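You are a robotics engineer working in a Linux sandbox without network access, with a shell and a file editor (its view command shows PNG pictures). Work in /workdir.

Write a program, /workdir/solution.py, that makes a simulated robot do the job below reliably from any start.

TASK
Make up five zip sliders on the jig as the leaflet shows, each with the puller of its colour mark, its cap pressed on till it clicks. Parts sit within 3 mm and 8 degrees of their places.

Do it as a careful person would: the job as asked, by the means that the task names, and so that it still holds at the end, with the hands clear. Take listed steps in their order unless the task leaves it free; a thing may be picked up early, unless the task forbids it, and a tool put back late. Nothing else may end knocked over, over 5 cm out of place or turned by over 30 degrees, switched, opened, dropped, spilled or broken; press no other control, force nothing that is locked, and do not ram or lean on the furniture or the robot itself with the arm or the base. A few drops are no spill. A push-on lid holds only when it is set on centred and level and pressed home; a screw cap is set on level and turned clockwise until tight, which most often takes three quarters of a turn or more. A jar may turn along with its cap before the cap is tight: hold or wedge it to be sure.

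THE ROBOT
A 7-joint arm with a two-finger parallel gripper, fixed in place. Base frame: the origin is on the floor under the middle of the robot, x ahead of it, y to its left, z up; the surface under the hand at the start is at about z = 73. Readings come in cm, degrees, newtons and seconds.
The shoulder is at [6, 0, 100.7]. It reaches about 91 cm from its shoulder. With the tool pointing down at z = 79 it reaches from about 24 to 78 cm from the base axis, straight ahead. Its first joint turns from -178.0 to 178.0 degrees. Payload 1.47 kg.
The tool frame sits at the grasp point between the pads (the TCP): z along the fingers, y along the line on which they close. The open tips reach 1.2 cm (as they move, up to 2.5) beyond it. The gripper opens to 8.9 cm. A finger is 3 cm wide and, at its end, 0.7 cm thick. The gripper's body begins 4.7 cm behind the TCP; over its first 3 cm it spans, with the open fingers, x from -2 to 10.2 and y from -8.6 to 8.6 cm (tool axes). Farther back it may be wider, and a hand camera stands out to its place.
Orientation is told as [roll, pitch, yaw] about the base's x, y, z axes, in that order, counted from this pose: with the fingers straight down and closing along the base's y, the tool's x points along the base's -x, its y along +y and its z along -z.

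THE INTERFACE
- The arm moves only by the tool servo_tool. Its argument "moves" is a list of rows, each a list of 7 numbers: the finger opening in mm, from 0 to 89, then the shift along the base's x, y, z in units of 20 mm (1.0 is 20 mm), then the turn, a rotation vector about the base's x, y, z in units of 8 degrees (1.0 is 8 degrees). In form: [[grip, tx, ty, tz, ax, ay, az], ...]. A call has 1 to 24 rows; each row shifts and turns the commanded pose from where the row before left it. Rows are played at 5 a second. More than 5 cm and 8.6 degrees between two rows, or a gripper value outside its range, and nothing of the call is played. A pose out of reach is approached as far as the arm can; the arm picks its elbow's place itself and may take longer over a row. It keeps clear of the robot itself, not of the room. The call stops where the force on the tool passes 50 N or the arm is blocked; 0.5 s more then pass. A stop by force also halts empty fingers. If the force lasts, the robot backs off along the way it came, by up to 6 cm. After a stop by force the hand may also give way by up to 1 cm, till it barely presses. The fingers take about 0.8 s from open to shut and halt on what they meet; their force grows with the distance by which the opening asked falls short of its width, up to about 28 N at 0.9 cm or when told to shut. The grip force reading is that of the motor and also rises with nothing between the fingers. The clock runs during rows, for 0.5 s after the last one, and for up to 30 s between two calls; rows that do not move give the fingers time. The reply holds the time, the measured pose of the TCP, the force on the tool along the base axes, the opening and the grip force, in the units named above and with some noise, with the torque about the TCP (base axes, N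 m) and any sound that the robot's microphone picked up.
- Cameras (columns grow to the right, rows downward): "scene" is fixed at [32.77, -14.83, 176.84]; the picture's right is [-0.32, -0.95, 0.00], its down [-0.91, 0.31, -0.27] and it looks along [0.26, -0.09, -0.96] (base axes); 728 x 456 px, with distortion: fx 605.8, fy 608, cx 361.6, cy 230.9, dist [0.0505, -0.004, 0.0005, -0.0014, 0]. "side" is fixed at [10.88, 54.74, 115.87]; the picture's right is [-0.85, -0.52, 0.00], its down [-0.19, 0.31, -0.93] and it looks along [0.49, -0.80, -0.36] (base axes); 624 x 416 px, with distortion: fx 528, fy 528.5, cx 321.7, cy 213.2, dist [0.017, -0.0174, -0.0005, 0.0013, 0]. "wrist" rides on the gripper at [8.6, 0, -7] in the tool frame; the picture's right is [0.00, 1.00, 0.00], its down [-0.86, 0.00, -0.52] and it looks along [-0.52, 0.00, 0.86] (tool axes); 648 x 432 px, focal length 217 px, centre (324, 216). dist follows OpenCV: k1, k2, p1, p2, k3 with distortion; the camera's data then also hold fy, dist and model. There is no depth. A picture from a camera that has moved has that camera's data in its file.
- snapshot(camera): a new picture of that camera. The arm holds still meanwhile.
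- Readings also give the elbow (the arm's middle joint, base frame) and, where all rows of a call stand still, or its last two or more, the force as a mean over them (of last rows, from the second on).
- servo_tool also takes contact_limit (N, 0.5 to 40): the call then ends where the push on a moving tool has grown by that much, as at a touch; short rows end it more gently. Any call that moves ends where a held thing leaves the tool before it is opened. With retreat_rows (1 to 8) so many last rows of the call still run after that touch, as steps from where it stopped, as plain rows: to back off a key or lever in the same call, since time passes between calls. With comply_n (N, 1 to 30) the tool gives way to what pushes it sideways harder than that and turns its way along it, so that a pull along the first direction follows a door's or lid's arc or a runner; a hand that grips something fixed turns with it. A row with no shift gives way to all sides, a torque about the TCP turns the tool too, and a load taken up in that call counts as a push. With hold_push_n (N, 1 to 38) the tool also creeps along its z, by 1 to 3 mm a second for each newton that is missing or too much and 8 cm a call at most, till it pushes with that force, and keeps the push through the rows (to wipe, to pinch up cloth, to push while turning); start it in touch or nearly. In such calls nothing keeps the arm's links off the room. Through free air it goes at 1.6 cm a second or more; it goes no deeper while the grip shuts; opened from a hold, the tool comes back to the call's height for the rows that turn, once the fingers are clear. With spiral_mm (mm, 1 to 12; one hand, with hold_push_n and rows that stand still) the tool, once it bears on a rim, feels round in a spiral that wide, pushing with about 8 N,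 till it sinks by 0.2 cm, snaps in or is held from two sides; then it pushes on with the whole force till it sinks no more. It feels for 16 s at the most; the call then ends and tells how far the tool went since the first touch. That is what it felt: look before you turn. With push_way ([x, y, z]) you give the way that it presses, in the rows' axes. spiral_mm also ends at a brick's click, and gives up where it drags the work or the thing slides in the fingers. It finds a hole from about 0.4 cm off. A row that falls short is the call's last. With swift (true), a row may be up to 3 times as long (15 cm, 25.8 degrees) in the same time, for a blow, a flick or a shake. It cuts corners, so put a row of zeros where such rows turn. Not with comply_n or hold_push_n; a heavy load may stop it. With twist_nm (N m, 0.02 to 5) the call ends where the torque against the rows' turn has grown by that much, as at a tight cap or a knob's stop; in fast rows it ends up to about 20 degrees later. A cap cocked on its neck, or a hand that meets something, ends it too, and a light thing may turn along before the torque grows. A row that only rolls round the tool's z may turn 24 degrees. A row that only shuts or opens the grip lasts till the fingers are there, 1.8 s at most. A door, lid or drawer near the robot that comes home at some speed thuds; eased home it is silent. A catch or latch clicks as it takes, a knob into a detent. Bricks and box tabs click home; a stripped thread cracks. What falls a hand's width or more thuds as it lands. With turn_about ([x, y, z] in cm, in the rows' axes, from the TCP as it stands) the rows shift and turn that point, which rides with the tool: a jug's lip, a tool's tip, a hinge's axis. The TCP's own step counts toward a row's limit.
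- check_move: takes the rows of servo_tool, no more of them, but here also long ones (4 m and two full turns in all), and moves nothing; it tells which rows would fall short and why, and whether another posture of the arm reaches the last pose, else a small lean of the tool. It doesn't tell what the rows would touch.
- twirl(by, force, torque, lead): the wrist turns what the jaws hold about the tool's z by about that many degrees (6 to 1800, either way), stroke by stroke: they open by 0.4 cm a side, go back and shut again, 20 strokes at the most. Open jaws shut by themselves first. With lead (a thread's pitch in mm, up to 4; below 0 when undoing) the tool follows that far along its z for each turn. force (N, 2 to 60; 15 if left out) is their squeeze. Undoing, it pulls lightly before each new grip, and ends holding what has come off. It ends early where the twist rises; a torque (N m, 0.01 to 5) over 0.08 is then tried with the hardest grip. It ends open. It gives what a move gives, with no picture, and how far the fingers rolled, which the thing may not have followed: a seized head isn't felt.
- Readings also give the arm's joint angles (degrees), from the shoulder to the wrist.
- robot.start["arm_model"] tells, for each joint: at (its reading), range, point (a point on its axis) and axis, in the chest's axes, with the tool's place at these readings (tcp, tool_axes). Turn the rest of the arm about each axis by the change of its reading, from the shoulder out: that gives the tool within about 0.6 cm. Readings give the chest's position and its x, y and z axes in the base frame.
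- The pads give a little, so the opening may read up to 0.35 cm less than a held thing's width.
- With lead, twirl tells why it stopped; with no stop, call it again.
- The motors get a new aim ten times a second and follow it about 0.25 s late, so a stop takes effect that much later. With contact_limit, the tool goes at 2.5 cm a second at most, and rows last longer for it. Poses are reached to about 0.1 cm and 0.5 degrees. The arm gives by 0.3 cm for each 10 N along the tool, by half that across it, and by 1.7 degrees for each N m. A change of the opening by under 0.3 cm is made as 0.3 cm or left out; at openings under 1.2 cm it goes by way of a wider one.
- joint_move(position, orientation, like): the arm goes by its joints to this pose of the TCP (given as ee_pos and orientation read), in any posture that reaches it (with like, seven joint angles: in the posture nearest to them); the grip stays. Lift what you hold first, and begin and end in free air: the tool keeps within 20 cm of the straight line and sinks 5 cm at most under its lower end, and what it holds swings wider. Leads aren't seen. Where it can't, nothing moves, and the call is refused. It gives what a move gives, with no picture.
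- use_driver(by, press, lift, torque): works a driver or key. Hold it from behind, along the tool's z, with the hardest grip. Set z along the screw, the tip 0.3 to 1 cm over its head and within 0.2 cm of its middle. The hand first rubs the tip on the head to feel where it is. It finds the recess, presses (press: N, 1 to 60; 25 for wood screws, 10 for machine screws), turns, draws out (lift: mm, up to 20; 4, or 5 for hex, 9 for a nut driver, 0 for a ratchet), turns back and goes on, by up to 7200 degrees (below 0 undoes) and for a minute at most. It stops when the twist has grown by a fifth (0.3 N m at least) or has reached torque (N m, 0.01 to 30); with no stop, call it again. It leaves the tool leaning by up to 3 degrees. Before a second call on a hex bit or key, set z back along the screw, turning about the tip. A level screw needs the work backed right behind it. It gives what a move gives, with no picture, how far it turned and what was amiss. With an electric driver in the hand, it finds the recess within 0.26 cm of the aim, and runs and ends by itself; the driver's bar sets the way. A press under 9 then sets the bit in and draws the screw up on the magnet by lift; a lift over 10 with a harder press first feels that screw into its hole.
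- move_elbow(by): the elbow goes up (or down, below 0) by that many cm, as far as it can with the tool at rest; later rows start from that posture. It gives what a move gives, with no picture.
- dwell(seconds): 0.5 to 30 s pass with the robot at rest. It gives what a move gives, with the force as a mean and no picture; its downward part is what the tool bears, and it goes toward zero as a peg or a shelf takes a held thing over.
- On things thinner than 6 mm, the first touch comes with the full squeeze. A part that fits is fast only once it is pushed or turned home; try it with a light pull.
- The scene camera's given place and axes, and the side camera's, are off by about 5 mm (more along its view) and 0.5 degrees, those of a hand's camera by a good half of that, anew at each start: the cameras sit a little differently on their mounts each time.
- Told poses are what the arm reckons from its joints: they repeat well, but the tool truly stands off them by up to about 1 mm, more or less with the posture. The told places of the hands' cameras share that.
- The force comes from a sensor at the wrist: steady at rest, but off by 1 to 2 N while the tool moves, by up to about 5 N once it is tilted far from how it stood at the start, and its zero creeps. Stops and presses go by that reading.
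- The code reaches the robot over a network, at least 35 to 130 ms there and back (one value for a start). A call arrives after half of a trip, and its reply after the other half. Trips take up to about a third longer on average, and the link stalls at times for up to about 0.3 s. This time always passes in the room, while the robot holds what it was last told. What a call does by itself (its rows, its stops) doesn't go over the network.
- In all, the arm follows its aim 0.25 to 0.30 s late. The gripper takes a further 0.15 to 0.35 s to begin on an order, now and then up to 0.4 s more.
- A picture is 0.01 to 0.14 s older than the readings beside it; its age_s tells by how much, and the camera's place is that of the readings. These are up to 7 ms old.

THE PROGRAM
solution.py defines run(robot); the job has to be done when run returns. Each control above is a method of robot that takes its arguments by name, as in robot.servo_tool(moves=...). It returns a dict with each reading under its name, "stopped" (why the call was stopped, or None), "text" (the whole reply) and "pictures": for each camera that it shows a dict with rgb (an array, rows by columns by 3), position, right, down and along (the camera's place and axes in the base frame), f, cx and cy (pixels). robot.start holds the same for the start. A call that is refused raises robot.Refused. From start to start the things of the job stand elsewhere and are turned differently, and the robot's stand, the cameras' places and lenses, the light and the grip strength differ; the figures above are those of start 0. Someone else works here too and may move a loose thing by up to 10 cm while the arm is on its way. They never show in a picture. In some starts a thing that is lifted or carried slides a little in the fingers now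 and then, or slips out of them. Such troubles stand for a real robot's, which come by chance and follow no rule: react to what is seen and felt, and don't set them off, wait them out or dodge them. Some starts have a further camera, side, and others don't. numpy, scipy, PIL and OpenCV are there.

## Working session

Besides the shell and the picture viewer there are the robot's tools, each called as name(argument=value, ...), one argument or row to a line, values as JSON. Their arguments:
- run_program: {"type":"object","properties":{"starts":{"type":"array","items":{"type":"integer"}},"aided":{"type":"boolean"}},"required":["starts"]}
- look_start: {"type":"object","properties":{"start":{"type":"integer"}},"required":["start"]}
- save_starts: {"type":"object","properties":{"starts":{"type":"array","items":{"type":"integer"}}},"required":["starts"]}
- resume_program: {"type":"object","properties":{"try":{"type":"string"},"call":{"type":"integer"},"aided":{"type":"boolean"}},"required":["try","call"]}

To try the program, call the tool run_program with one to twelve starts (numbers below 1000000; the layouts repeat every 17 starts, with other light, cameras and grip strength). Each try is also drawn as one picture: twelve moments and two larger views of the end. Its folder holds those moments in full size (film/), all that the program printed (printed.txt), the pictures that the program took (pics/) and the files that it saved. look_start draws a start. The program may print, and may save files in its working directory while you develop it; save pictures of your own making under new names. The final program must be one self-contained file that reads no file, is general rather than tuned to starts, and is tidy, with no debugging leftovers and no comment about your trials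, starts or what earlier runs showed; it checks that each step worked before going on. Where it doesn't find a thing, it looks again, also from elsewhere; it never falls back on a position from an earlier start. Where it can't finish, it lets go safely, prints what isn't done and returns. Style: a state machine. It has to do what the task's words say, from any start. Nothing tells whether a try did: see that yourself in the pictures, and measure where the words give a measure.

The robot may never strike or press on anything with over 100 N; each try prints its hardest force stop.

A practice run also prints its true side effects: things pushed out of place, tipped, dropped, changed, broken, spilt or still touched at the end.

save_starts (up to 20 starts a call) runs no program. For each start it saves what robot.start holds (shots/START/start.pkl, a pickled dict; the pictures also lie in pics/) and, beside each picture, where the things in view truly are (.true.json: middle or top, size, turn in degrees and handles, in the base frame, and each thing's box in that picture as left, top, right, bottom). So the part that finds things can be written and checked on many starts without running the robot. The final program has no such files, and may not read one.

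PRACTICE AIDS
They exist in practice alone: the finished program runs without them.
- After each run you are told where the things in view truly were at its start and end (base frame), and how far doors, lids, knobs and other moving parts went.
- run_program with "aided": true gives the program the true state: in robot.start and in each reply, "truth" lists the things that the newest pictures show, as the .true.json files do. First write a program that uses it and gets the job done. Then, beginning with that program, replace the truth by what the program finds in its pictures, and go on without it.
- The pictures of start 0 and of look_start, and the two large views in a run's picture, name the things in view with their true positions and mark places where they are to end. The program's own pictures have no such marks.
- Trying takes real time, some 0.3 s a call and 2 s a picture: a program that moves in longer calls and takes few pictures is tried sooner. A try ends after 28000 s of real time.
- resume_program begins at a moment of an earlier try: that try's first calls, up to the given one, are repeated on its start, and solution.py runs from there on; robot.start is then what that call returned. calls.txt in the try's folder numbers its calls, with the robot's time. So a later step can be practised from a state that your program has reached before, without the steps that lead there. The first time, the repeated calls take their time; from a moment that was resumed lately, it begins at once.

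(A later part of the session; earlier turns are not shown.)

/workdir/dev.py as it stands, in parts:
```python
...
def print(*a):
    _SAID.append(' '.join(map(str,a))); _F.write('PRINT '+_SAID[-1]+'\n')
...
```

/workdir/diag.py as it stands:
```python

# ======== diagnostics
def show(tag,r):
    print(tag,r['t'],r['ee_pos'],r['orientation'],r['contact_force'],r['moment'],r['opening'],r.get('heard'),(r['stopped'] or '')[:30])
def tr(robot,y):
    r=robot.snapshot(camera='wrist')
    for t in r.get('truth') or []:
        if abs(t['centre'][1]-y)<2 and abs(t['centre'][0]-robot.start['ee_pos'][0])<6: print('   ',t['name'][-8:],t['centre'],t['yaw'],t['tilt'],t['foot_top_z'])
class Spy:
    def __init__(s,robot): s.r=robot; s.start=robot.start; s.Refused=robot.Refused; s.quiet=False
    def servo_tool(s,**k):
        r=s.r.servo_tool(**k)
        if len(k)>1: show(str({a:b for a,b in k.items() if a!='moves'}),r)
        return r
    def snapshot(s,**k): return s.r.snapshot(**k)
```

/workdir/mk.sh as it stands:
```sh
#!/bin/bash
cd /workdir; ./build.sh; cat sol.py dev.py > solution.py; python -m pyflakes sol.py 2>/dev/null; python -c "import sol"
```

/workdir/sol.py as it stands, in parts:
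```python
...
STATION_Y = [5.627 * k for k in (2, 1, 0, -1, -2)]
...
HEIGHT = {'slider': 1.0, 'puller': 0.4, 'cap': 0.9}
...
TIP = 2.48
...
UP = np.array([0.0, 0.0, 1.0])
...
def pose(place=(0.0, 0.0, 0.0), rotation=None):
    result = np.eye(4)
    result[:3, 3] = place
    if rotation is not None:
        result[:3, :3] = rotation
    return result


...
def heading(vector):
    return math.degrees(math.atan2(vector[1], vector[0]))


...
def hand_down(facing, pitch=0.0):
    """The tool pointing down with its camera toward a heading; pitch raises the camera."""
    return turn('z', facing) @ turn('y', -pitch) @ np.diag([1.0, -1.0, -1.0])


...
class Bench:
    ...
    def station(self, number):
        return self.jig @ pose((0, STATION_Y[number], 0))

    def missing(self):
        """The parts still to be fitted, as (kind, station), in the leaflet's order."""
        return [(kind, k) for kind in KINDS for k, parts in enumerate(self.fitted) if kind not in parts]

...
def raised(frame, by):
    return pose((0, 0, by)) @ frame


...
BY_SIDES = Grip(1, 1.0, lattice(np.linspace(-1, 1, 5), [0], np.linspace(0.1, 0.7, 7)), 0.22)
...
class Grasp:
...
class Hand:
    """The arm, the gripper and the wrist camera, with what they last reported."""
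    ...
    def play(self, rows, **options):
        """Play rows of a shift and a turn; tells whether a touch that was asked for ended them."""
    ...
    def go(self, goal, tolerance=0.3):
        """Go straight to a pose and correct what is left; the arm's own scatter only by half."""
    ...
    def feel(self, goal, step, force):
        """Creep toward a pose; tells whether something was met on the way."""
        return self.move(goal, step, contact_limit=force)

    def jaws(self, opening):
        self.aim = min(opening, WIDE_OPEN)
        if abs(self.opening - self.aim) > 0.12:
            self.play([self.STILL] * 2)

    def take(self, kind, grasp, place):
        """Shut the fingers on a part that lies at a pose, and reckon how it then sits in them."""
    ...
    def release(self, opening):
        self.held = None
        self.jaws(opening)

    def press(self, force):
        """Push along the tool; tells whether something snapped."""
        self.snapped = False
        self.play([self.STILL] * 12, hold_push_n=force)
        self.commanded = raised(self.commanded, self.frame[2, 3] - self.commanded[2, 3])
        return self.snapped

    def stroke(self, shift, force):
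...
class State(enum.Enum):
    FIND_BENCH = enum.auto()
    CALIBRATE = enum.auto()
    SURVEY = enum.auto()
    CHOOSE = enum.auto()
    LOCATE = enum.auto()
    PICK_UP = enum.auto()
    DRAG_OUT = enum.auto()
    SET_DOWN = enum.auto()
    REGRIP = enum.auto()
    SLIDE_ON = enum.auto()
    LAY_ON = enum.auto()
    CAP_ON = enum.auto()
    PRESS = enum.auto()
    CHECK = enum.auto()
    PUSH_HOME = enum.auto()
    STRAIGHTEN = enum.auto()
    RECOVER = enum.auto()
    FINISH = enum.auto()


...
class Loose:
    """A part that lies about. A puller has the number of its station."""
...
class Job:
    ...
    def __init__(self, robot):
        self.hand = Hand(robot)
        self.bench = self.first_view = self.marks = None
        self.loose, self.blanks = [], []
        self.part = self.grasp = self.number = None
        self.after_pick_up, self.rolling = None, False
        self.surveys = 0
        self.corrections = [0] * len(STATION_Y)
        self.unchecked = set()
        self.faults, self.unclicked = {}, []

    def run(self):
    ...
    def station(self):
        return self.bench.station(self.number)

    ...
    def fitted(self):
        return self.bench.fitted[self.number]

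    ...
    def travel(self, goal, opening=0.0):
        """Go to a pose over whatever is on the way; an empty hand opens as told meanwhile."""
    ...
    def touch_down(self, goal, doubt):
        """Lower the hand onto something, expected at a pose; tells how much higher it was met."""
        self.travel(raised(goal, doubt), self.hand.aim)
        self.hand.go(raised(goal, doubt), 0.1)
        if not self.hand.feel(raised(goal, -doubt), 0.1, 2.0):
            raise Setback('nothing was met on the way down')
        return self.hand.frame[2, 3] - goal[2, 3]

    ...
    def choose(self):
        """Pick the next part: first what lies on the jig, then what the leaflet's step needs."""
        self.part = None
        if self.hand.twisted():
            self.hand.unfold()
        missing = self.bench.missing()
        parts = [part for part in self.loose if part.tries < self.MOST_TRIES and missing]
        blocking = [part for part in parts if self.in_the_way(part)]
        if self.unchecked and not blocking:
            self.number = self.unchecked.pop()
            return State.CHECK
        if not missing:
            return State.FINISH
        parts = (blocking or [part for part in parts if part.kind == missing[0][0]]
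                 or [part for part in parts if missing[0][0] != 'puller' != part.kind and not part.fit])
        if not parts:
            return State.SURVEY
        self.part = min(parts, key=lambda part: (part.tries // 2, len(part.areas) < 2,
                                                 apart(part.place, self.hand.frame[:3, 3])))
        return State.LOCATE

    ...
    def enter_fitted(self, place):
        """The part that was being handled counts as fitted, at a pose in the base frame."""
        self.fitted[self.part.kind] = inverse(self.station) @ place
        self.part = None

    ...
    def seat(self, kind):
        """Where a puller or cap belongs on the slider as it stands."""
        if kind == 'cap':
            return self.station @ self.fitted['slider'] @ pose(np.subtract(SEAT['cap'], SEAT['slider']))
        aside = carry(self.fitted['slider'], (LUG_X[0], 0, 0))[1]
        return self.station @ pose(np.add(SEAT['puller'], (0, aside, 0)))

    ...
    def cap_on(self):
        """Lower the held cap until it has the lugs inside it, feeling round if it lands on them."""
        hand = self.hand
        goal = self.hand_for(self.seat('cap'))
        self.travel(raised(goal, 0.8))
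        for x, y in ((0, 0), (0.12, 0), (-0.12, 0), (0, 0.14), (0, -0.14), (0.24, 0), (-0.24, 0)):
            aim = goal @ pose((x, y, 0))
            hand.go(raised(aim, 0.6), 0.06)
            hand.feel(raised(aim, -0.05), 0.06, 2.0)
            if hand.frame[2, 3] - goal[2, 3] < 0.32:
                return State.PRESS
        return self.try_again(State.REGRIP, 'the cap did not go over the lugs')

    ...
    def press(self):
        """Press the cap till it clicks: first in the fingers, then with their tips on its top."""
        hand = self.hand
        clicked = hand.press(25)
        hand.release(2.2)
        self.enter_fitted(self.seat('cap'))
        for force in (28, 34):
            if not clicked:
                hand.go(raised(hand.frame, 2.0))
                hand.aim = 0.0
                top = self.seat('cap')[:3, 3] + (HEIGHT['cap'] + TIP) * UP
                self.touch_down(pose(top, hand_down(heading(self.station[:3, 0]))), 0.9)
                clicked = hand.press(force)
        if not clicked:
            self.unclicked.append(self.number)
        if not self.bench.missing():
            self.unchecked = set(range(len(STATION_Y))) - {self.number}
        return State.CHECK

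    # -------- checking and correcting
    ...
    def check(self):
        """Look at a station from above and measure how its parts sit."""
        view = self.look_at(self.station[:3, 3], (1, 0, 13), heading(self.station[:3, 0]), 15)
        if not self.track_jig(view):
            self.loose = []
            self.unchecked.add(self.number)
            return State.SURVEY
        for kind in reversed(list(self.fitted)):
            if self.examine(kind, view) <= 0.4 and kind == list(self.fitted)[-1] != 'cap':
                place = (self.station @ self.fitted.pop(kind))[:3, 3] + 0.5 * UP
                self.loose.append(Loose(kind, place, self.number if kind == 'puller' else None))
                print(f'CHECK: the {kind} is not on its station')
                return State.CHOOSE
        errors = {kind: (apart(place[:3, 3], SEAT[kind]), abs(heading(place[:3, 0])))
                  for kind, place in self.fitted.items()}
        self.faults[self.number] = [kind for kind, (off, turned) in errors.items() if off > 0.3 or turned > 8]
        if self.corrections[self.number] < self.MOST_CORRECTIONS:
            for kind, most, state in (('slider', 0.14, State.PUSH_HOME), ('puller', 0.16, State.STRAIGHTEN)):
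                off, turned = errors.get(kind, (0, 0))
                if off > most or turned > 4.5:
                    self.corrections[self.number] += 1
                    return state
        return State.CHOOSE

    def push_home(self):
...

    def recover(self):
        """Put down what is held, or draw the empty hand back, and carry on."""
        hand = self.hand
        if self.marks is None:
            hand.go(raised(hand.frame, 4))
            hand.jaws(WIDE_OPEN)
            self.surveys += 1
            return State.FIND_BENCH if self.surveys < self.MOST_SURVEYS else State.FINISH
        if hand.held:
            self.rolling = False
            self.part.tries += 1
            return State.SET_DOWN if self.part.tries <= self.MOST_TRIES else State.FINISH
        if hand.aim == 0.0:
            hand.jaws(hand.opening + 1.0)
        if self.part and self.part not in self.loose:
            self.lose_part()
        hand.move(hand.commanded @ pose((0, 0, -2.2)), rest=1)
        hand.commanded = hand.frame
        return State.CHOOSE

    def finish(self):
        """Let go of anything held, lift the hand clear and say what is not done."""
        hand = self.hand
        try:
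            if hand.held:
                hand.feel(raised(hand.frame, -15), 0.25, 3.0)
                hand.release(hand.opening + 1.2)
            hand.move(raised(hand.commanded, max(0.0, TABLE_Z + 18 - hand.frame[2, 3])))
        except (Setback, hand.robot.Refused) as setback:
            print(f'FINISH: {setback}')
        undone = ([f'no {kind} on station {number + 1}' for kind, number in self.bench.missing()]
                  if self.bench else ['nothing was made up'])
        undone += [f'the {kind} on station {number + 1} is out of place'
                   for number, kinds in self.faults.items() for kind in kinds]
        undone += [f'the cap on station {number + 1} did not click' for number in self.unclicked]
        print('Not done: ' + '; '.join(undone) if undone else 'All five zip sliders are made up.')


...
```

resume_program(
  try="021_start103",
  call=502,
  aided=true,
)

```text
start 103: the program ran to its end; ended at 752 s after 21 calls; force stops 0; side effects: none; picture: runs/025_start103/film.png
truly, at the start (base frame, cm): zip slider middle [62.3, 34.1, 74.8], turned -44.0 degrees; red enamel puller middle [57.7, -23.9, 74.8], turned -87.0 degrees; zip slider middle [65.2, 40.7, 74.5], turned -176.0 degrees; yellow enamel puller middle [68.7, -18.5, 74.8], turned -91.0 degrees; zip slider middle [51.4, 9.4, 74.6], turned -108.0 degrees; green enamel puller middle [57.7, -29.9, 74.8], turned -88.0 degrees; zip slider middle [56.3, 24.3, 74.8], turned -66.0 degrees; blue enamel puller middle [57.7, -18.0, 74.8], turned -90.0 degrees; zip slider middle [54.2, 37.2, 74.8], turned 72.0 degrees; orange enamel puller middle [68.7, -25.4, 74.8], turned -88.0 degrees; slider cap middle [67.5, 19.8, 74.3], turned -24.0 degrees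; slider cap middle [71.4, 39.7, 74.3], turned 144.0 degrees; slider cap middle [55.0, 30.5, 74.3], turned 135.0 degrees; slider cap middle [77.1, 19.4, 74.3], turned 172.0 degrees; slider cap middle [70.5, 26.1, 74.3], turned -37.0 degrees; slider jig middle [64.3, 2.5, 74.8], turned -90.0 degrees
truly, at the end (base frame, cm): zip slider middle [64.2, -3.1, 75.6], turned -90.0 degrees; red enamel puller middle [66.6, 13.8, 75.9], turned -90.0 degrees; zip slider middle [64.2, -8.7, 75.6], turned -90.0 degrees; yellow enamel puller middle [66.6, 8.1, 75.9], turned -90.0 degrees; zip slider middle [64.2, 8.2, 75.6], turned -90.0 degrees; green enamel puller middle [66.6, 2.5, 75.9], turned -90.0 degrees; zip slider middle [64.2, 2.6, 75.6], turned -90.0 degrees; blue enamel puller middle [66.6, -3.1, 75.9], turned -90.0 degrees; zip slider middle [64.2, 13.8, 75.6], turned -90.0 degrees; orange enamel puller middle [66.7, -8.8, 75.9], turned -90.0 degrees; slider cap middle [64.3, 13.8, 76.6], turned -90.0 degrees; slider cap middle [71.5, 39.7, 74.3], turned 144.0 degrees; slider cap middle [64.3, -3.1, 76.6], turned 89.0 degrees; slider cap middle [64.3, 2.6, 76.6], turned -90.0 degrees; slider cap middle [64.3, 8.2, 76.6], turned -90.0 degrees; slider jig middle [64.5, 2.5, 74.8], turned -90.0 degrees
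start 727.8 [64.17, -2.98, 79.43] [-0.2, 0.0, 179.8] [0.0, -0.6, -0.2] [0.1, -0.01, -0.01] 0.0 None stopped in row 14: the force o
    p slider [64.1, -3.1, 75.6] -90.0 0 [74.7, 76.5]
    l puller [66.5, -3.1, 75.9] -90.0 0 [75.7, 76.1]
    ider cap [64.2, -3.1, 76.6] 89.0 0 [76.1, 77.0]
{'hold_push_n': 28} 730.9 [64.25, -3.0, 79.4] [-0.2, 0.0, 179.7] [-14.1, 0.3, 28.0] [0.07, 0.51, -0.04] 0.0 None 
    p slider [64.1, -3.1, 75.6] -90.0 0 [74.7, 76.4]
    l puller [66.5, -3.1, 75.9] -90.0 0 [75.7, 76.1]
    ider cap [64.2, -3.1, 76.5] 89.0 0 [76.1, 77.0]
    p slider [64.1, -3.1, 75.6] -90.0 0 [74.7, 76.5]
    l puller [66.5, -3.1, 75.9] -90.0 0 [75.7, 76.1]
    ider cap [64.2, -3.1, 76.6] 89.0 0 [76.1, 77.0]
{'contact_limit': 2.0} 737.0 [64.15, -3.0, 79.42] [-0.2, -0.2, 179.8] [-0.2, -0.4, -0.3] [0.09, -0.02, -0.01] 0.0 None stopped in row 12: the force o
{'hold_push_n': 34} 740.0 [64.23, -2.99, 79.39] [-0.2, -0.2, 179.7] [-17.5, 0.5, 33.1] [0.07, 0.56, -0.05] 0.0 None 
    p slider [64.2, -3.1, 75.6] -90.0 0 [74.7, 76.4]
    l puller [66.5, -3.1, 75.9] -90.0 0 [75.7, 76.1]
    ider cap [64.3, -3.1, 76.5] 89.0 0 [76.1, 77.0]
    p slider [64.2, -3.1, 75.6] -90.0 0 [74.7, 76.5]
    l puller [66.6, -3.1, 75.9] -90.0 0 [75.7, 76.1]
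    ider cap [64.3, -3.1, 76.6] 89.0 0 [76.1, 77.0]
{'contact_limit': 2.0} 745.9 [64.18, -2.99, 79.43] [-0.2, -0.2, 179.8] [-0.4, -0.7, -0.2] [0.11, -0.02, -0.02] 0.0 None stopped in row 12: the force o
{'hold_push_n': 38} 748.9 [64.26, -3.01, 79.37] [-0.2, -0.2, 179.7] [-20.5, 0.4, 38.1] [0.11, 0.6, -0.05] 0.0 None 
    p slider [64.2, -3.1, 75.6] -90.0 0 [74.7, 76.4]
    l puller [66.6, -3.1, 75.9] -90.0 0 [75.7, 76.1]
    ider cap [64.3, -3.1, 76.5] 89.0 0 [76.1, 77.0]
    p slider [64.2, -3.1, 75.6] -90.0 0 [74.7, 76.5]
    l puller [66.6, -3.1, 75.9] -90.0 0 [75.7, 76.1]
    ider cap [64.3, -3.1, 76.6] 89.0 0 [76.1, 77.0]
```

```bash
cd /workdir && cat sol.py diag.py > solution.py; cat >> solution.py <<'EOF'
def run(robot):
    robot=Spy(robot); show('start',robot.start); h=Hand(robot); y=h.frame[1,3]; tr(robot,y)
    h.aim=0
    if h.opening>0.5:
        h.play([h.STILL]*3); return
    p0=h.frame.copy()
    h.go(raised(p0,1.0)); h.jaws(2.2); h.go(raised(p0,-0.72),0.1); h.jaws(0); print('opening',h.opening)
    h.feel(raised(h.commanded,0.8),0.05,4.0); tr(robot,y); print('rose',h.frame[2,3]-p0[2,3]+0.72)
    h.jaws(2.2); h.go(raised(p0,2.0)); tr(robot,y)
EOF
```

```text
(no output)
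```

resume_program(
  try="021_start111",
  call=549,
  aided=true,
)

```text
start 111: the program ran to its end; ended at 812 s after 10 calls; force stops 0; side effects: none; picture: runs/026_start111/film.png
truly, at the start (base frame, cm): zip slider middle [62.8, 26.2, 74.4], turned 69.0 degrees; red enamel puller middle [52.7, -38.9, 74.8], turned -87.0 degrees; zip slider middle [46.0, -4.0, 74.3], turned 10.0 degrees; yellow enamel puller middle [63.7, -33.5, 74.8], turned -91.0 degrees; zip slider middle [69.3, 12.4, 74.8], turned 162.0 degrees; green enamel puller middle [52.7, -44.9, 74.8], turned -88.0 degrees; zip slider middle [48.1, 10.0, 74.8], turned -36.0 degrees; blue enamel puller middle [52.7, -33.0, 74.8], turned -90.0 degrees; zip slider middle [49.6, 1.3, 74.8], turned 102.0 degrees; orange enamel puller middle [63.7, -40.4, 74.8], turned -88.0 degrees; slider cap middle [70.1, 2.4, 74.3], turned 64.0 degrees; slider cap middle [70.9, 22.8, 74.3], turned -34.0 degrees; slider cap middle [56.4, 24.4, 74.3], turned -73.0 degrees; slider cap middle [74.1, -17.0, 73.9], turned 124.0 degrees; slider cap middle [55.7, 18.4, 74.3], turned 158.0 degrees; slider jig middle [59.3, -12.5, 74.8], turned -90.0 degrees
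truly, at the end (base frame, cm): zip slider middle [59.1, -18.1, 75.6], turned -90.0 degrees; red enamel puller middle [61.5, -1.1, 75.9], turned -90.0 degrees; zip slider middle [59.1, -23.7, 75.6], turned -90.0 degrees; yellow enamel puller middle [61.4, -6.8, 75.9], turned -90.0 degrees; zip slider middle [59.1, -12.5, 75.6], turned -89.0 degrees; green enamel puller middle [61.5, -12.5, 75.9], turned -90.0 degrees; zip slider middle [59.1, -1.3, 75.6], turned -90.0 degrees; blue enamel puller middle [61.6, -18.1, 75.9], turned -90.0 degrees; zip slider middle [59.1, -6.9, 75.6], turned -90.0 degrees; orange enamel puller middle [61.5, -23.7, 75.9], turned -90.0 degrees; slider cap middle [59.2, -6.9, 76.6], turned 89.0 degrees; slider cap middle [70.9, 22.8, 74.3], turned -34.0 degrees; slider cap middle [56.4, 24.4, 74.3], turned -73.0 degrees; slider cap middle [59.2, -1.3, 76.6], turned -91.0 degrees; slider cap middle [59.2, -12.6, 76.7], turned 90.0 degrees; slider jig middle [59.4, -12.5, 74.8], turned -90.0 degrees
start 801.7 [59.14, -12.57, 79.57] [-0.1, -0.2, 179.9] [0.1, 0.3, 0.2] [-0.05, 0.04, 0.0] 0.0 snap stopped in row 12: the force o
    p slider [59.1, -12.5, 75.6] -90.0 0 [74.7, 76.5]
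    l puller [61.5, -12.5, 75.9] -90.0 0 [75.7, 76.1]
    ider cap [59.2, -12.6, 76.7] 90.0 0 [76.2, 77.1]
    ider jig [59.4, -12.5, 74.8] -90.0 0 [73.9, 75.7]
opening 0.99
{'contact_limit': 4.0} 809.1 [59.11, -12.62, 78.89] [-0.1, -0.1, 179.9] [0.5, 0.2, 0.5] [-0.05, 0.05, 0.02] 0.99 None stopped in row 8: the force on
    p slider [59.1, -12.5, 75.6] -90.0 0 [74.8, 76.5]
    l puller [61.5, -12.5, 75.9] -90.0 1 [75.6, 76.2]
    ider cap [59.2, -12.6, 76.7] 90.0 0 [76.3, 77.2]
    ider jig [59.4, -12.5, 74.8] -90.0 0 [73.9, 75.7]
rose 0.04000000000000736
    p slider [59.1, -12.5, 75.6] -89.0 0 [74.7, 76.5]
    l puller [61.5, -12.5, 75.9] -90.0 0 [75.7, 76.1]
    ider cap [59.2, -12.6, 76.7] 90.0 0 [76.2, 77.1]
    ider jig [59.4, -12.5, 74.8] -90.0 0 [73.9, 75.7]
```

resume_program(
  try="021_start103",
  call=495,
  aided=true,
)

```text
start 103: the program ran to its end; ended at 716 s after 2 calls; force stops 0; side effects: zip cap is still touched; picture: runs/027_start103/film.png
truly, at the start (base frame, cm): zip slider middle [62.3, 34.1, 74.8], turned -44.0 degrees; red enamel puller middle [57.7, -23.9, 74.8], turned -87.0 degrees; zip slider middle [65.2, 40.7, 74.5], turned -176.0 degrees; yellow enamel puller middle [68.7, -18.5, 74.8], turned -91.0 degrees; zip slider middle [51.4, 9.4, 74.6], turned -108.0 degrees; green enamel puller middle [57.7, -29.9, 74.8], turned -88.0 degrees; zip slider middle [56.3, 24.3, 74.8], turned -66.0 degrees; blue enamel puller middle [57.7, -18.0, 74.8], turned -90.0 degrees; zip slider middle [54.2, 37.2, 74.8], turned 72.0 degrees; orange enamel puller middle [68.7, -25.4, 74.8], turned -88.0 degrees; slider cap middle [67.5, 19.8, 74.3], turned -24.0 degrees; slider cap middle [71.4, 39.7, 74.3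], turned 144.0 degrees; slider cap middle [55.0, 30.5, 74.3], turned 135.0 degrees; slider cap middle [77.1, 19.4, 74.3], turned 172.0 degrees; slider cap middle [70.5, 26.1, 74.3], turned -37.0 degrees; slider jig middle [64.3, 2.5, 74.8], turned -90.0 degrees
truly, at the end (base frame, cm): zip slider middle [64.0, -3.1, 75.6], turned -88.0 degrees; red enamel puller middle [66.5, 13.8, 75.9], turned -90.0 degrees; zip slider middle [64.1, -8.7, 75.6], turned -90.0 degrees; yellow enamel puller middle [66.5, 8.1, 75.9], turned -90.0 degrees; zip slider middle [64.1, 8.2, 75.6], turned -90.0 degrees; green enamel puller middle [66.5, 2.5, 75.9], turned -90.0 degrees; zip slider middle [64.1, 2.6, 75.6], turned -90.0 degrees; blue enamel puller middle [66.5, -3.1, 75.9], turned -90.0 degrees; zip slider middle [64.1, 13.8, 75.6], turned -90.0 degrees; orange enamel puller middle [66.5, -8.8, 75.9], turned -90.0 degrees; slider cap middle [64.2, 13.8, 76.6], turned -90.0 degrees; slider cap middle [71.4, 39.7, 74.3], turned 144.0 degrees; slider cap middle [64.1, -3.2, 76.8], turned 89.0 degrees; slider cap middle [64.2, 2.6, 76.6], turned -90.0 degrees; slider cap middle [64.2, 8.2, 76.6], turned -90.0 degrees; slider jig middle [64.4, 2.5, 74.8], turned -90.0 degrees
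start 714.6 [64.22, -3.03, 79.07] [0.4, -0.2, 178.7] [0.1, -0.3, -0.4] [0.08, 0.0, -0.02] 0.99 None stopped in row 9: the force on
    p slider [64.0, -3.1, 75.6] -88.0 0 [74.7, 76.5]
    l puller [66.5, -3.1, 75.9] -90.0 0 [75.7, 76.1]
    ider cap [64.1, -3.2, 76.8] 89.0 1 [76.3, 77.2]
```

```bash
cd /workdir && cat sol.py diag.py > solution.py; cat >> solution.py <<'EOF'
def run(robot):
    robot=Spy(robot); show('start',robot.start); h=Hand(robot); y=h.frame[1,3]; tr(robot,y)
    show('open',robot.servo_tool(moves=[[22,0,0,0,0,0,0]]*2)); tr(robot,y)
    p0=h.frame.copy(); h.aim=2.2; h.play([h.STILL]); h.jaws(0)
    h.feel(raised(h.commanded,0.8),0.05,4.0); tr(robot,y); print('rose',h.frame[2,3]-p0[2,3])
    h.jaws(2.2); h.go(raised(p0,2.0)); tr(robot,y)
EOF
```

```text
(no output)
```

resume_program(
  try="021_start103",
  call=496,
  aided=true,
)

```text
start 103: the program ran to its end; ended at 726 s after 10 calls; force stops 0; side effects: none; picture: runs/028_start103/film.png
truly, at the start (base frame, cm): zip slider middle [62.3, 34.1, 74.8], turned -44.0 degrees; red enamel puller middle [57.7, -23.9, 74.8], turned -87.0 degrees; zip slider middle [65.2, 40.7, 74.5], turned -176.0 degrees; yellow enamel puller middle [68.7, -18.5, 74.8], turned -91.0 degrees; zip slider middle [51.4, 9.4, 74.6], turned -108.0 degrees; green enamel puller middle [57.7, -29.9, 74.8], turned -88.0 degrees; zip slider middle [56.3, 24.3, 74.8], turned -66.0 degrees; blue enamel puller middle [57.7, -18.0, 74.8], turned -90.0 degrees; zip slider middle [54.2, 37.2, 74.8], turned 72.0 degrees; orange enamel puller middle [68.7, -25.4, 74.8], turned -88.0 degrees; slider cap middle [67.5, 19.8, 74.3], turned -24.0 degrees; slider cap middle [71.4, 39.7, 74.3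], turned 144.0 degrees; slider cap middle [55.0, 30.5, 74.3], turned 135.0 degrees; slider cap middle [77.1, 19.4, 74.3], turned 172.0 degrees; slider cap middle [70.5, 26.1, 74.3], turned -37.0 degrees; slider jig middle [64.3, 2.5, 74.8], turned -90.0 degrees
truly, at the end (base frame, cm): zip slider middle [64.0, -3.1, 75.6], turned -90.0 degrees; red enamel puller middle [66.5, 13.8, 75.9], turned -90.0 degrees; zip slider middle [64.1, -8.7, 75.6], turned -90.0 degrees; yellow enamel puller middle [66.5, 8.1, 75.9], turned -90.0 degrees; zip slider middle [64.1, 8.2, 75.6], turned -90.0 degrees; green enamel puller middle [66.5, 2.5, 75.9], turned -90.0 degrees; zip slider middle [64.1, 2.6, 75.6], turned -90.0 degrees; blue enamel puller middle [66.5, -3.1, 75.9], turned -89.0 degrees; zip slider middle [64.1, 13.8, 75.6], turned -90.0 degrees; orange enamel puller middle [66.6, -8.8, 75.9], turned -90.0 degrees; slider cap middle [64.2, 13.8, 76.6], turned -90.0 degrees; slider cap middle [71.4, 39.7, 74.3], turned 144.0 degrees; slider cap middle [64.1, -3.1, 76.6], turned 89.0 degrees; slider cap middle [64.2, 2.6, 76.6], turned -90.0 degrees; slider cap middle [64.2, 8.2, 76.6], turned -90.0 degrees; slider jig middle [64.4, 2.5, 74.8], turned -90.0 degrees
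start 717.6 [64.37, -3.01, 78.9] [0.1, -0.6, 178.8] [-10.5, 0.5, 24.7] [0.23, 0.51, -0.02] 0.99 None 
    p slider [64.1, -3.1, 75.6] -90.0 0 [74.7, 76.4]
    l puller [66.5, -3.1, 75.9] -90.0 0 [75.7, 76.1]
    ider cap [64.3, -3.1, 76.7] 89.0 3 [76.1, 77.2]
open 720.0 [64.37, -3.01, 78.81] [0.3, -0.6, 178.8] [0.1, -0.5, -0.6] [0.07, 0.03, -0.01] 2.21 snap 
    p slider [64.1, -3.1, 75.6] -90.0 0 [74.7, 76.5]
    l puller [66.5, -3.1, 75.9] -90.0 0 [75.7, 76.1]
    ider cap [64.2, -3.1, 76.6] 89.0 0 [76.1, 77.0]
{'contact_limit': 4.0} 723.3 [64.24, -3.01, 78.81] [0.3, -0.6, 178.8] [0.1, -0.4, 0.0] [0.06, 0.06, -0.01] 0.99 None stopped in row 2: the force on
    p slider [64.0, -3.1, 75.6] -90.0 0 [74.7, 76.5]
    l puller [66.5, -3.1, 75.9] -90.0 0 [75.7, 76.1]
    ider cap [64.1, -3.1, 76.6] 89.0 0 [76.1, 77.0]
rose -0.09000000000000341
    p slider [64.0, -3.1, 75.6] -90.0 0 [74.7, 76.5]
    l puller [66.5, -3.1, 75.9] -89.0 0 [75.7, 76.1]
    ider cap [64.1, -3.1, 76.6] 89.0 0 [76.1, 77.0]
```

resume_program(
  try="021_start103",
  call=497,
  aided=true,
)

```text
start 103: the program ran to its end; ended at 727 s after 10 calls; force stops 0; side effects: none; picture: runs/029_start103/film.png
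truly, at the start (base frame, cm): zip slider middle [62.3, 34.1, 74.8], turned -44.0 degrees; red enamel puller middle [57.7, -23.9, 74.8], turned -87.0 degrees; zip slider middle [65.2, 40.7, 74.5], turned -176.0 degrees; yellow enamel puller middle [68.7, -18.5, 74.8], turned -91.0 degrees; zip slider middle [51.4, 9.4, 74.6], turned -108.0 degrees; green enamel puller middle [57.7, -29.9, 74.8], turned -88.0 degrees; zip slider middle [56.3, 24.3, 74.8], turned -66.0 degrees; blue enamel puller middle [57.7, -18.0, 74.8], turned -90.0 degrees; zip slider middle [54.2, 37.2, 74.8], turned 72.0 degrees; orange enamel puller middle [68.7, -25.4, 74.8], turned -88.0 degrees; slider cap middle [67.5, 19.8, 74.3], turned -24.0 degrees; slider cap middle [71.4, 39.7, 74.3], turned 144.0 degrees; slider cap middle [55.0, 30.5, 74.3], turned 135.0 degrees; slider cap middle [77.1, 19.4, 74.3], turned 172.0 degrees; slider cap middle [70.5, 26.1, 74.3], turned -37.0 degrees; slider jig middle [64.3, 2.5, 74.8], turned -90.0 degrees
truly, at the end (base frame, cm): zip slider middle [64.0, -3.1, 75.6], turned -90.0 degrees; red enamel puller middle [66.5, 13.8, 75.9], turned -90.0 degrees; zip slider middle [64.1, -8.7, 75.6], turned -90.0 degrees; yellow enamel puller middle [66.5, 8.1, 75.9], turned -90.0 degrees; zip slider middle [64.1, 8.2, 75.6], turned -90.0 degrees; green enamel puller middle [66.5, 2.5, 75.9], turned -90.0 degrees; zip slider middle [64.1, 2.6, 75.6], turned -90.0 degrees; blue enamel puller middle [66.5, -3.2, 75.9], turned -89.0 degrees; zip slider middle [64.1, 13.8, 75.6], turned -90.0 degrees; orange enamel puller middle [66.6, -8.8, 75.9], turned -90.0 degrees; slider cap middle [64.2, 13.8, 76.6], turned -90.0 degrees; slider cap middle [71.4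, 39.7, 74.3], turned 144.0 degrees; slider cap middle [64.1, -3.1, 76.6], turned 89.0 degrees; slider cap middle [64.2, 2.6, 76.6], turned -90.0 degrees; slider cap middle [64.2, 8.2, 76.6], turned -90.0 degrees; slider jig middle [64.4, 2.5, 74.8], turned -90.0 degrees
start 719.9 [64.36, -3.02, 78.84] [0.4, -0.6, 178.8] [0.0, -0.4, -0.7] [0.06, 0.0, -0.01] 2.21 snap 
    p slider [64.1, -3.1, 75.6] -90.0 0 [74.7, 76.5]
    l puller [66.5, -3.1, 75.9] -90.0 0 [75.7, 76.1]
    ider cap [64.2, -3.1, 76.6] 89.0 0 [76.1, 77.0]
open 720.9 [64.36, -3.02, 78.84] [0.4, -0.6, 178.8] [0.2, -0.4, -0.6] [0.07, 0.03, -0.01] 2.21 None 
    p slider [64.1, -3.1, 75.6] -90.0 0 [74.7, 76.5]
    l puller [66.5, -3.1, 75.9] -90.0 0 [75.7, 76.1]
    ider cap [64.2, -3.1, 76.6] 89.0 0 [76.1, 77.0]
{'contact_limit': 4.0} 724.3 [64.27, -2.99, 78.83] [0.4, -0.6, 178.8] [-0.3, -0.6, 0.1] [0.07, 0.02, -0.01] 0.99 None stopped in row 2: the force on
    p slider [64.0, -3.1, 75.6] -90.0 0 [74.7, 76.5]
    l puller [66.5, -3.1, 75.9] -89.0 0 [75.7, 76.1]
    ider cap [64.1, -3.1, 76.6] 89.0 0 [76.1, 77.0]
rose -0.010000000000005116
    p slider [64.0, -3.1, 75.6] -90.0 0 [74.7, 76.5]
    l puller [66.5, -3.2, 75.9] -89.0 0 [75.7, 76.1]
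    ider cap [64.1, -3.1, 76.6] 89.0 0 [76.1, 77.0]
```

```bash
cd /workdir && cat > e8.py <<'EOF'
def sub(p,old,new):
    s=open(p).read(); assert s.count(old)==1,(p,old,s.count(old)); open(p,'w').write(s.replace(old,new))
H='src/g_hand.py'; J='src/h_job.py'
sub(H,'''        """Push along the tool; tells whether something snapped."""
        self.snapped = False
        self.play([self.STILL] * 12, hold_push_n=force)
        self.commanded = raised(self.commanded, self.frame[2, 3] - self.commanded[2, 3])
        return self.snapped
''','''        """Push along the tool with a force."""
        self.play([self.STILL] * 12, hold_push_n=force)
        self.commanded = raised(self.commanded, self.frame[2, 3] - self.commanded[2, 3])
''')
sub(J,'''    STRAIGHTEN = enum.auto()
''','''    STRAIGHTEN = enum.auto()
    TRY_CAP = enum.auto()
''')
sub(J,'''        self.unchecked = set()
        self.faults, self.unclicked = {}, []
''','''        self.unchecked, self.unclicked = set(), set()
        self.faults = {}
''')
sub(J,'''        self.travel(raised(goal, 0.8))
''','''        self.travel(raised(goal, 0.8))
        hand.snapped = False
''')
sub(J,'''        clicked = hand.press(25)
        hand.release(2.2)
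        self.enter_fitted(self.seat('cap'))
        for force in (28, 34):
            if not clicked:
                hand.go(raised(hand.frame, 2.0))
                hand.aim = 0.0
                top = self.seat('cap')[:3, 3] + (HEIGHT['cap'] + TIP) * UP
                self.touch_down(pose(top, hand_down(heading(self.station[:3, 0]))), 0.9)
                clicked = hand.press(force)
        if not clicked:
            self.unclicked.append(self.number)
        if not self.bench.missing():
            self.unchecked = set(range(len(STATION_Y))) - {self.number}
        return State.CHECK
''','''        hand.press(25)
        hand.release(2.2)
        self.enter_fitted(self.seat('cap'))
        self.unclicked.add(self.number)
        self.unchecked |= {self.number} if self.bench.missing() else set(range(len(STATION_Y)))
        for force in (28, 34):
            if not hand.snapped:
                hand.go(raised(hand.frame, 2.0))
                hand.aim = 0.0
                self.touch_down(self.seat('cap') @ pose((0, 0, HEIGHT['cap'] + TIP), hand_down(0)), 0.9)
                hand.press(force)
        if hand.snapped:
            self.unclicked.remove(self.number)
        return State.CHECK
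''')
sub(J,'''            self.number = self.unchecked.pop()
''','''            self.number = min(self.unchecked)
''')
sub(J,'''        """Look at a station from above and measure how its parts sit."""
''','''        """Look at a station from above and measure how its parts sit."""
        self.unchecked.discard(self.number)
''')
sub(J,'''        if self.corrections[self.number] < self.MOST_CORRECTIONS:
            for kind, most, state in (('slider', 0.14, State.PUSH_HOME), ('puller', 0.16, State.STRAIGHTEN)):
                off, turned = errors.get(kind, (0, 0))
                if off > most or turned > 4.5:
                    self.corrections[self.number] += 1
                    return state
        return State.CHOOSE
''','''        remedies = [State.TRY_CAP] if self.number in self.unclicked else []
        for kind, most, state in (('slider', 0.14, State.PUSH_HOME), ('puller', 0.16, State.STRAIGHTEN)):
            off, turned = errors.get(kind, (0, 0))
            if off > most or turned > 4.5:
                remedies.append(state)
        if not remedies or self.corrections[self.number] >= self.MOST_CORRECTIONS:
            return State.CHOOSE
        self.corrections[self.number] += 1
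        self.unchecked.add(self.number)
        return remedies[0]
''')
sub(J,'''    def recover(self):
''','''    def try_cap(self):
        """Pull lightly at a cap that was not heard to click; one that comes off is put on anew."""
        hand, place = self.hand, self.station @ self.fitted['cap']
        grasp = Grasp(BY_SIDES, place @ pose((0, 0, TIP + 0.25), hand_down(0)), 2.2)
        self.travel(grasp.before, grasp.opening)
        hand.go(grasp.before, 0.1)
        hand.feel(grasp.frame, 0.2, 4.0)
        del self.fitted['cap']
        self.unclicked.remove(self.number)
        self.part = Loose('cap', place[:3, 3])
        hand.take('cap', grasp, place)
        if not hand.feel(raised(hand.commanded, 1.0), 0.05, 4.0):
            return State.REGRIP
        hand.release(grasp.opening)
        self.enter_fitted(place)
        return State.CHECK

    def recover(self):
''')
sub(J,"for number in self.unclicked]","for number in sorted(self.unclicked)]")
EOF
python e8.py && ./mk.sh && cat > stress4.py <<'EOF'


# ======== harness: deaf at stations 1 and 3; no real press at first on stations 0, 2 and 4
_press=Hand.press; _note=Hand.note; _soft={}
def _p(self,force):
    n=_J.number
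    if n in (0,2,4) and _J.corrections[n]==_soft.setdefault(n,_J.corrections[n]):
        _F.write('  SOFT\n'); return
    _press(self,force)
def _n(self,reply):
    r=_note(self,reply)
    if '_J' in globals() and _J.number in (1,3): self.snapped=False
    return r
Hand.press=_p; Hand.note=_n
EOF
cat stress4.py >> solution.py; python -c "import solution"; awk 'length>110' sol.py
```

```text
(no output)
```

run_program(
  starts=[4,6,9],
  aided=true,
)

```text
start 4: the program ran to its end; ended at 961 s after 631 calls; force stops 0; side effects: none; picture: runs/030_start4/film.png
truly, at the start (base frame, cm): zip slider middle [46.0, 6.8, 74.4], turned 166.0 degrees; red enamel puller middle [52.7, -38.9, 74.8], turned -87.0 degrees; zip slider middle [63.6, 22.5, 74.8], turned 5.0 degrees; yellow enamel puller middle [63.7, -33.5, 74.8], turned -91.0 degrees; zip slider middle [56.0, 6.7, 74.8], turned 13.0 degrees; green enamel puller middle [52.7, -44.9, 74.8], turned -88.0 degrees; zip slider middle [45.5, -17.4, 74.3], turned -94.0 degrees; blue enamel puller middle [52.7, -33.0, 74.8], turned -90.0 degrees; zip slider middle [61.5, 13.5, 74.8], turned 43.0 degrees; orange enamel puller middle [63.7, -40.4, 74.8], turned -88.0 degrees; slider cap middle [68.0, 6.3, 74.3], turned 115.0 degrees; slider cap middle [53.9, 26.4, 73.4], turned 156.0 degrees; slider cap middle [69.8, 23.0, 74.3], turned -93.0 degrees; slider cap middle [72.5, -1.2, 74.3], turned -165.0 degrees; slider cap middle [71.1, 16.0, 74.3], turned -146.0 degrees; slider jig middle [59.3, -12.5, 74.8], turned -90.0 degrees
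truly, at the end (base frame, cm): zip slider middle [59.2, -1.3, 75.6], turned -90.0 degrees; red enamel puller middle [61.5, -1.2, 75.9], turned -90.0 degrees; zip slider middle [59.2, -23.8, 75.6], turned -90.0 degrees; yellow enamel puller middle [61.6, -6.9, 75.9], turned -91.0 degrees; zip slider middle [59.2, -6.9, 75.6], turned -91.0 degrees; green enamel puller middle [61.7, -12.5, 75.9], turned -90.0 degrees; zip slider middle [59.2, -12.5, 75.6], turned -90.0 degrees; blue enamel puller middle [61.6, -18.2, 75.9], turned -91.0 degrees; zip slider middle [59.2, -18.1, 75.6], turned -90.0 degrees; orange enamel puller middle [61.6, -23.8, 75.9], turned -90.0 degrees; slider cap middle [59.3, -6.9, 76.6], turned 89.0 degrees; slider cap middle [59.3, -23.8, 76.6], turned 90.0 degrees; slider cap middle [59.3, -18.1, 76.6], turned -90.0 degrees; slider cap middle [59.3, -1.3, 76.7], turned -90.0 degrees; slider cap middle [59.3, -12.5, 76.7], turned -91.0 degrees; slider jig middle [59.5, -12.5, 74.8], turned -90.0 degrees
t=961 pics=105 said=1 |  || All five zip sliders are made up.

start 6: the program ran to its end; ended at 955 s after 664 calls; force stops 0; side effects: none; picture: runs/030_start6/film.png
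truly, at the start (base frame, cm): zip slider middle [60.8, 17.5, 74.8], turned -88.0 degrees; red enamel puller middle [52.7, -38.9, 74.8], turned -87.0 degrees; zip slider middle [46.1, -3.6, 74.4], turned -20.0 degrees; yellow enamel puller middle [63.7, -33.5, 74.8], turned -91.0 degrees; zip slider middle [47.2, 17.5, 74.8], turned 174.0 degrees; green enamel puller middle [52.7, -44.9, 74.8], turned -88.0 degrees; zip slider middle [74.0, 10.2, 74.4], turned 167.0 degrees; blue enamel puller middle [52.7, -33.0, 74.8], turned -90.0 degrees; zip slider middle [47.5, 2.0, 74.8], turned -20.0 degrees; orange enamel puller middle [63.7, -40.4, 74.8], turned -88.0 degrees; slider cap middle [68.6, -23.6, 74.3], turned 25.0 degrees; slider cap middle [71.3, 18.1, 74.3], turned 147.0 degrees; slider cap middle [60.8, 13.7, 74.3], turned 151.0 degrees; slider cap middle [72.6, -22.5, 74.3], turned 21.0 degrees; slider cap middle [67.0, 22.2, 74.3], turned 80.0 degrees
truly, at the end (base frame, cm): zip slider middle [59.2, -12.5, 75.6], turned -90.0 degrees; red enamel puller middle [61.6, -1.2, 75.9], turned -90.0 degrees; zip slider middle [59.2, -18.1, 75.6], turned -91.0 degrees; yellow enamel puller middle [61.6, -6.9, 75.9], turned -90.0 degrees; zip slider middle [59.2, -1.3, 75.6], turned -90.0 degrees; green enamel puller middle [61.6, -12.6, 75.9], turned -90.0 degrees; zip slider middle [59.2, -23.7, 75.6], turned -90.0 degrees; blue enamel puller middle [61.5, -18.1, 75.9], turned -90.0 degrees; zip slider middle [59.2, -6.9, 75.6], turned -91.0 degrees; orange enamel puller middle [61.6, -23.8, 75.9], turned -90.0 degrees; slider cap middle [59.3, -1.2, 76.7], turned 90.0 degrees; slider cap middle [59.3, -18.1, 76.6], turned 89.0 degrees; slider cap middle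 [59.3, -6.9, 76.6], turned 89.0 degrees; slider cap middle [59.3, -12.4, 76.7], turned 90.0 degrees; slider cap middle [59.2, -23.7, 76.7], turned 92.0 degrees; slider jig middle [59.5, -12.5, 74.8], turned -90.0 degrees
t=955 pics=115 said=2 |  || All five zip sliders are made up.

start 9: the program ran to its end; ended at 906 s after 642 calls; force stops 0; side effects: none; picture: runs/030_start9/film.png
truly, at the start (base frame, cm): zip slider middle [62.8, 26.2, 74.4], turned 69.0 degrees; red enamel puller middle [52.7, -38.9, 74.8], turned -87.0 degrees; zip slider middle [46.0, -4.0, 74.3], turned 10.0 degrees; yellow enamel puller middle [63.7, -33.5, 74.8], turned -91.0 degrees; zip slider middle [69.3, 12.4, 74.8], turned 162.0 degrees; green enamel puller middle [52.7, -44.9, 74.8], turned -88.0 degrees; zip slider middle [48.1, 10.0, 74.8], turned -36.0 degrees; blue enamel puller middle [52.7, -33.0, 74.8], turned -90.0 degrees; zip slider middle [49.6, 1.3, 74.8], turned 102.0 degrees; orange enamel puller middle [63.7, -40.4, 74.8], turned -88.0 degrees; slider cap middle [70.1, 2.4, 74.3], turned 64.0 degrees; slider cap middle [70.9, 22.8, 74.3], turned -34.0 degrees; slider cap middle [56.4, 24.4, 74.3], turned -73.0 degrees; slider cap middle [74.1, -17.0, 73.9], turned 124.0 degrees; slider cap middle [55.7, 18.4, 74.3], turned 158.0 degrees
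truly, at the end (base frame, cm): zip slider middle [59.1, -23.8, 75.6], turned -89.0 degrees; red enamel puller middle [61.5, -1.2, 75.9], turned -89.0 degrees; zip slider middle [59.2, -12.6, 75.6], turned -90.0 degrees; yellow enamel puller middle [61.5, -6.8, 75.9], turned -89.0 degrees; zip slider middle [59.1, -18.1, 75.6], turned -91.0 degrees; green enamel puller middle [61.5, -12.5, 75.9], turned -89.0 degrees; zip slider middle [59.2, -1.4, 75.6], turned -90.0 degrees; blue enamel puller middle [61.5, -18.1, 75.9], turned -90.0 degrees; zip slider middle [59.1, -6.9, 75.6], turned -91.0 degrees; orange enamel puller middle [61.6, -23.8, 75.9], turned -89.0 degrees; slider cap middle [59.2, -6.9, 76.6], turned 89.0 degrees; slider cap middle [59.2, -23.8, 76.7], turned -89.0 degrees; slider cap middle [59.2, -18.1, 76.6], turned -92.0 degrees; slider cap middle [59.2, -1.3, 76.7], turned -92.0 degrees; slider cap middle [59.3, -12.6, 76.7], turned 89.0 degrees; slider jig middle [59.4, -12.5, 74.8], turned -90.0 degrees
t=906 pics=108 said=1 |  || All five zip sliders are made up.
```

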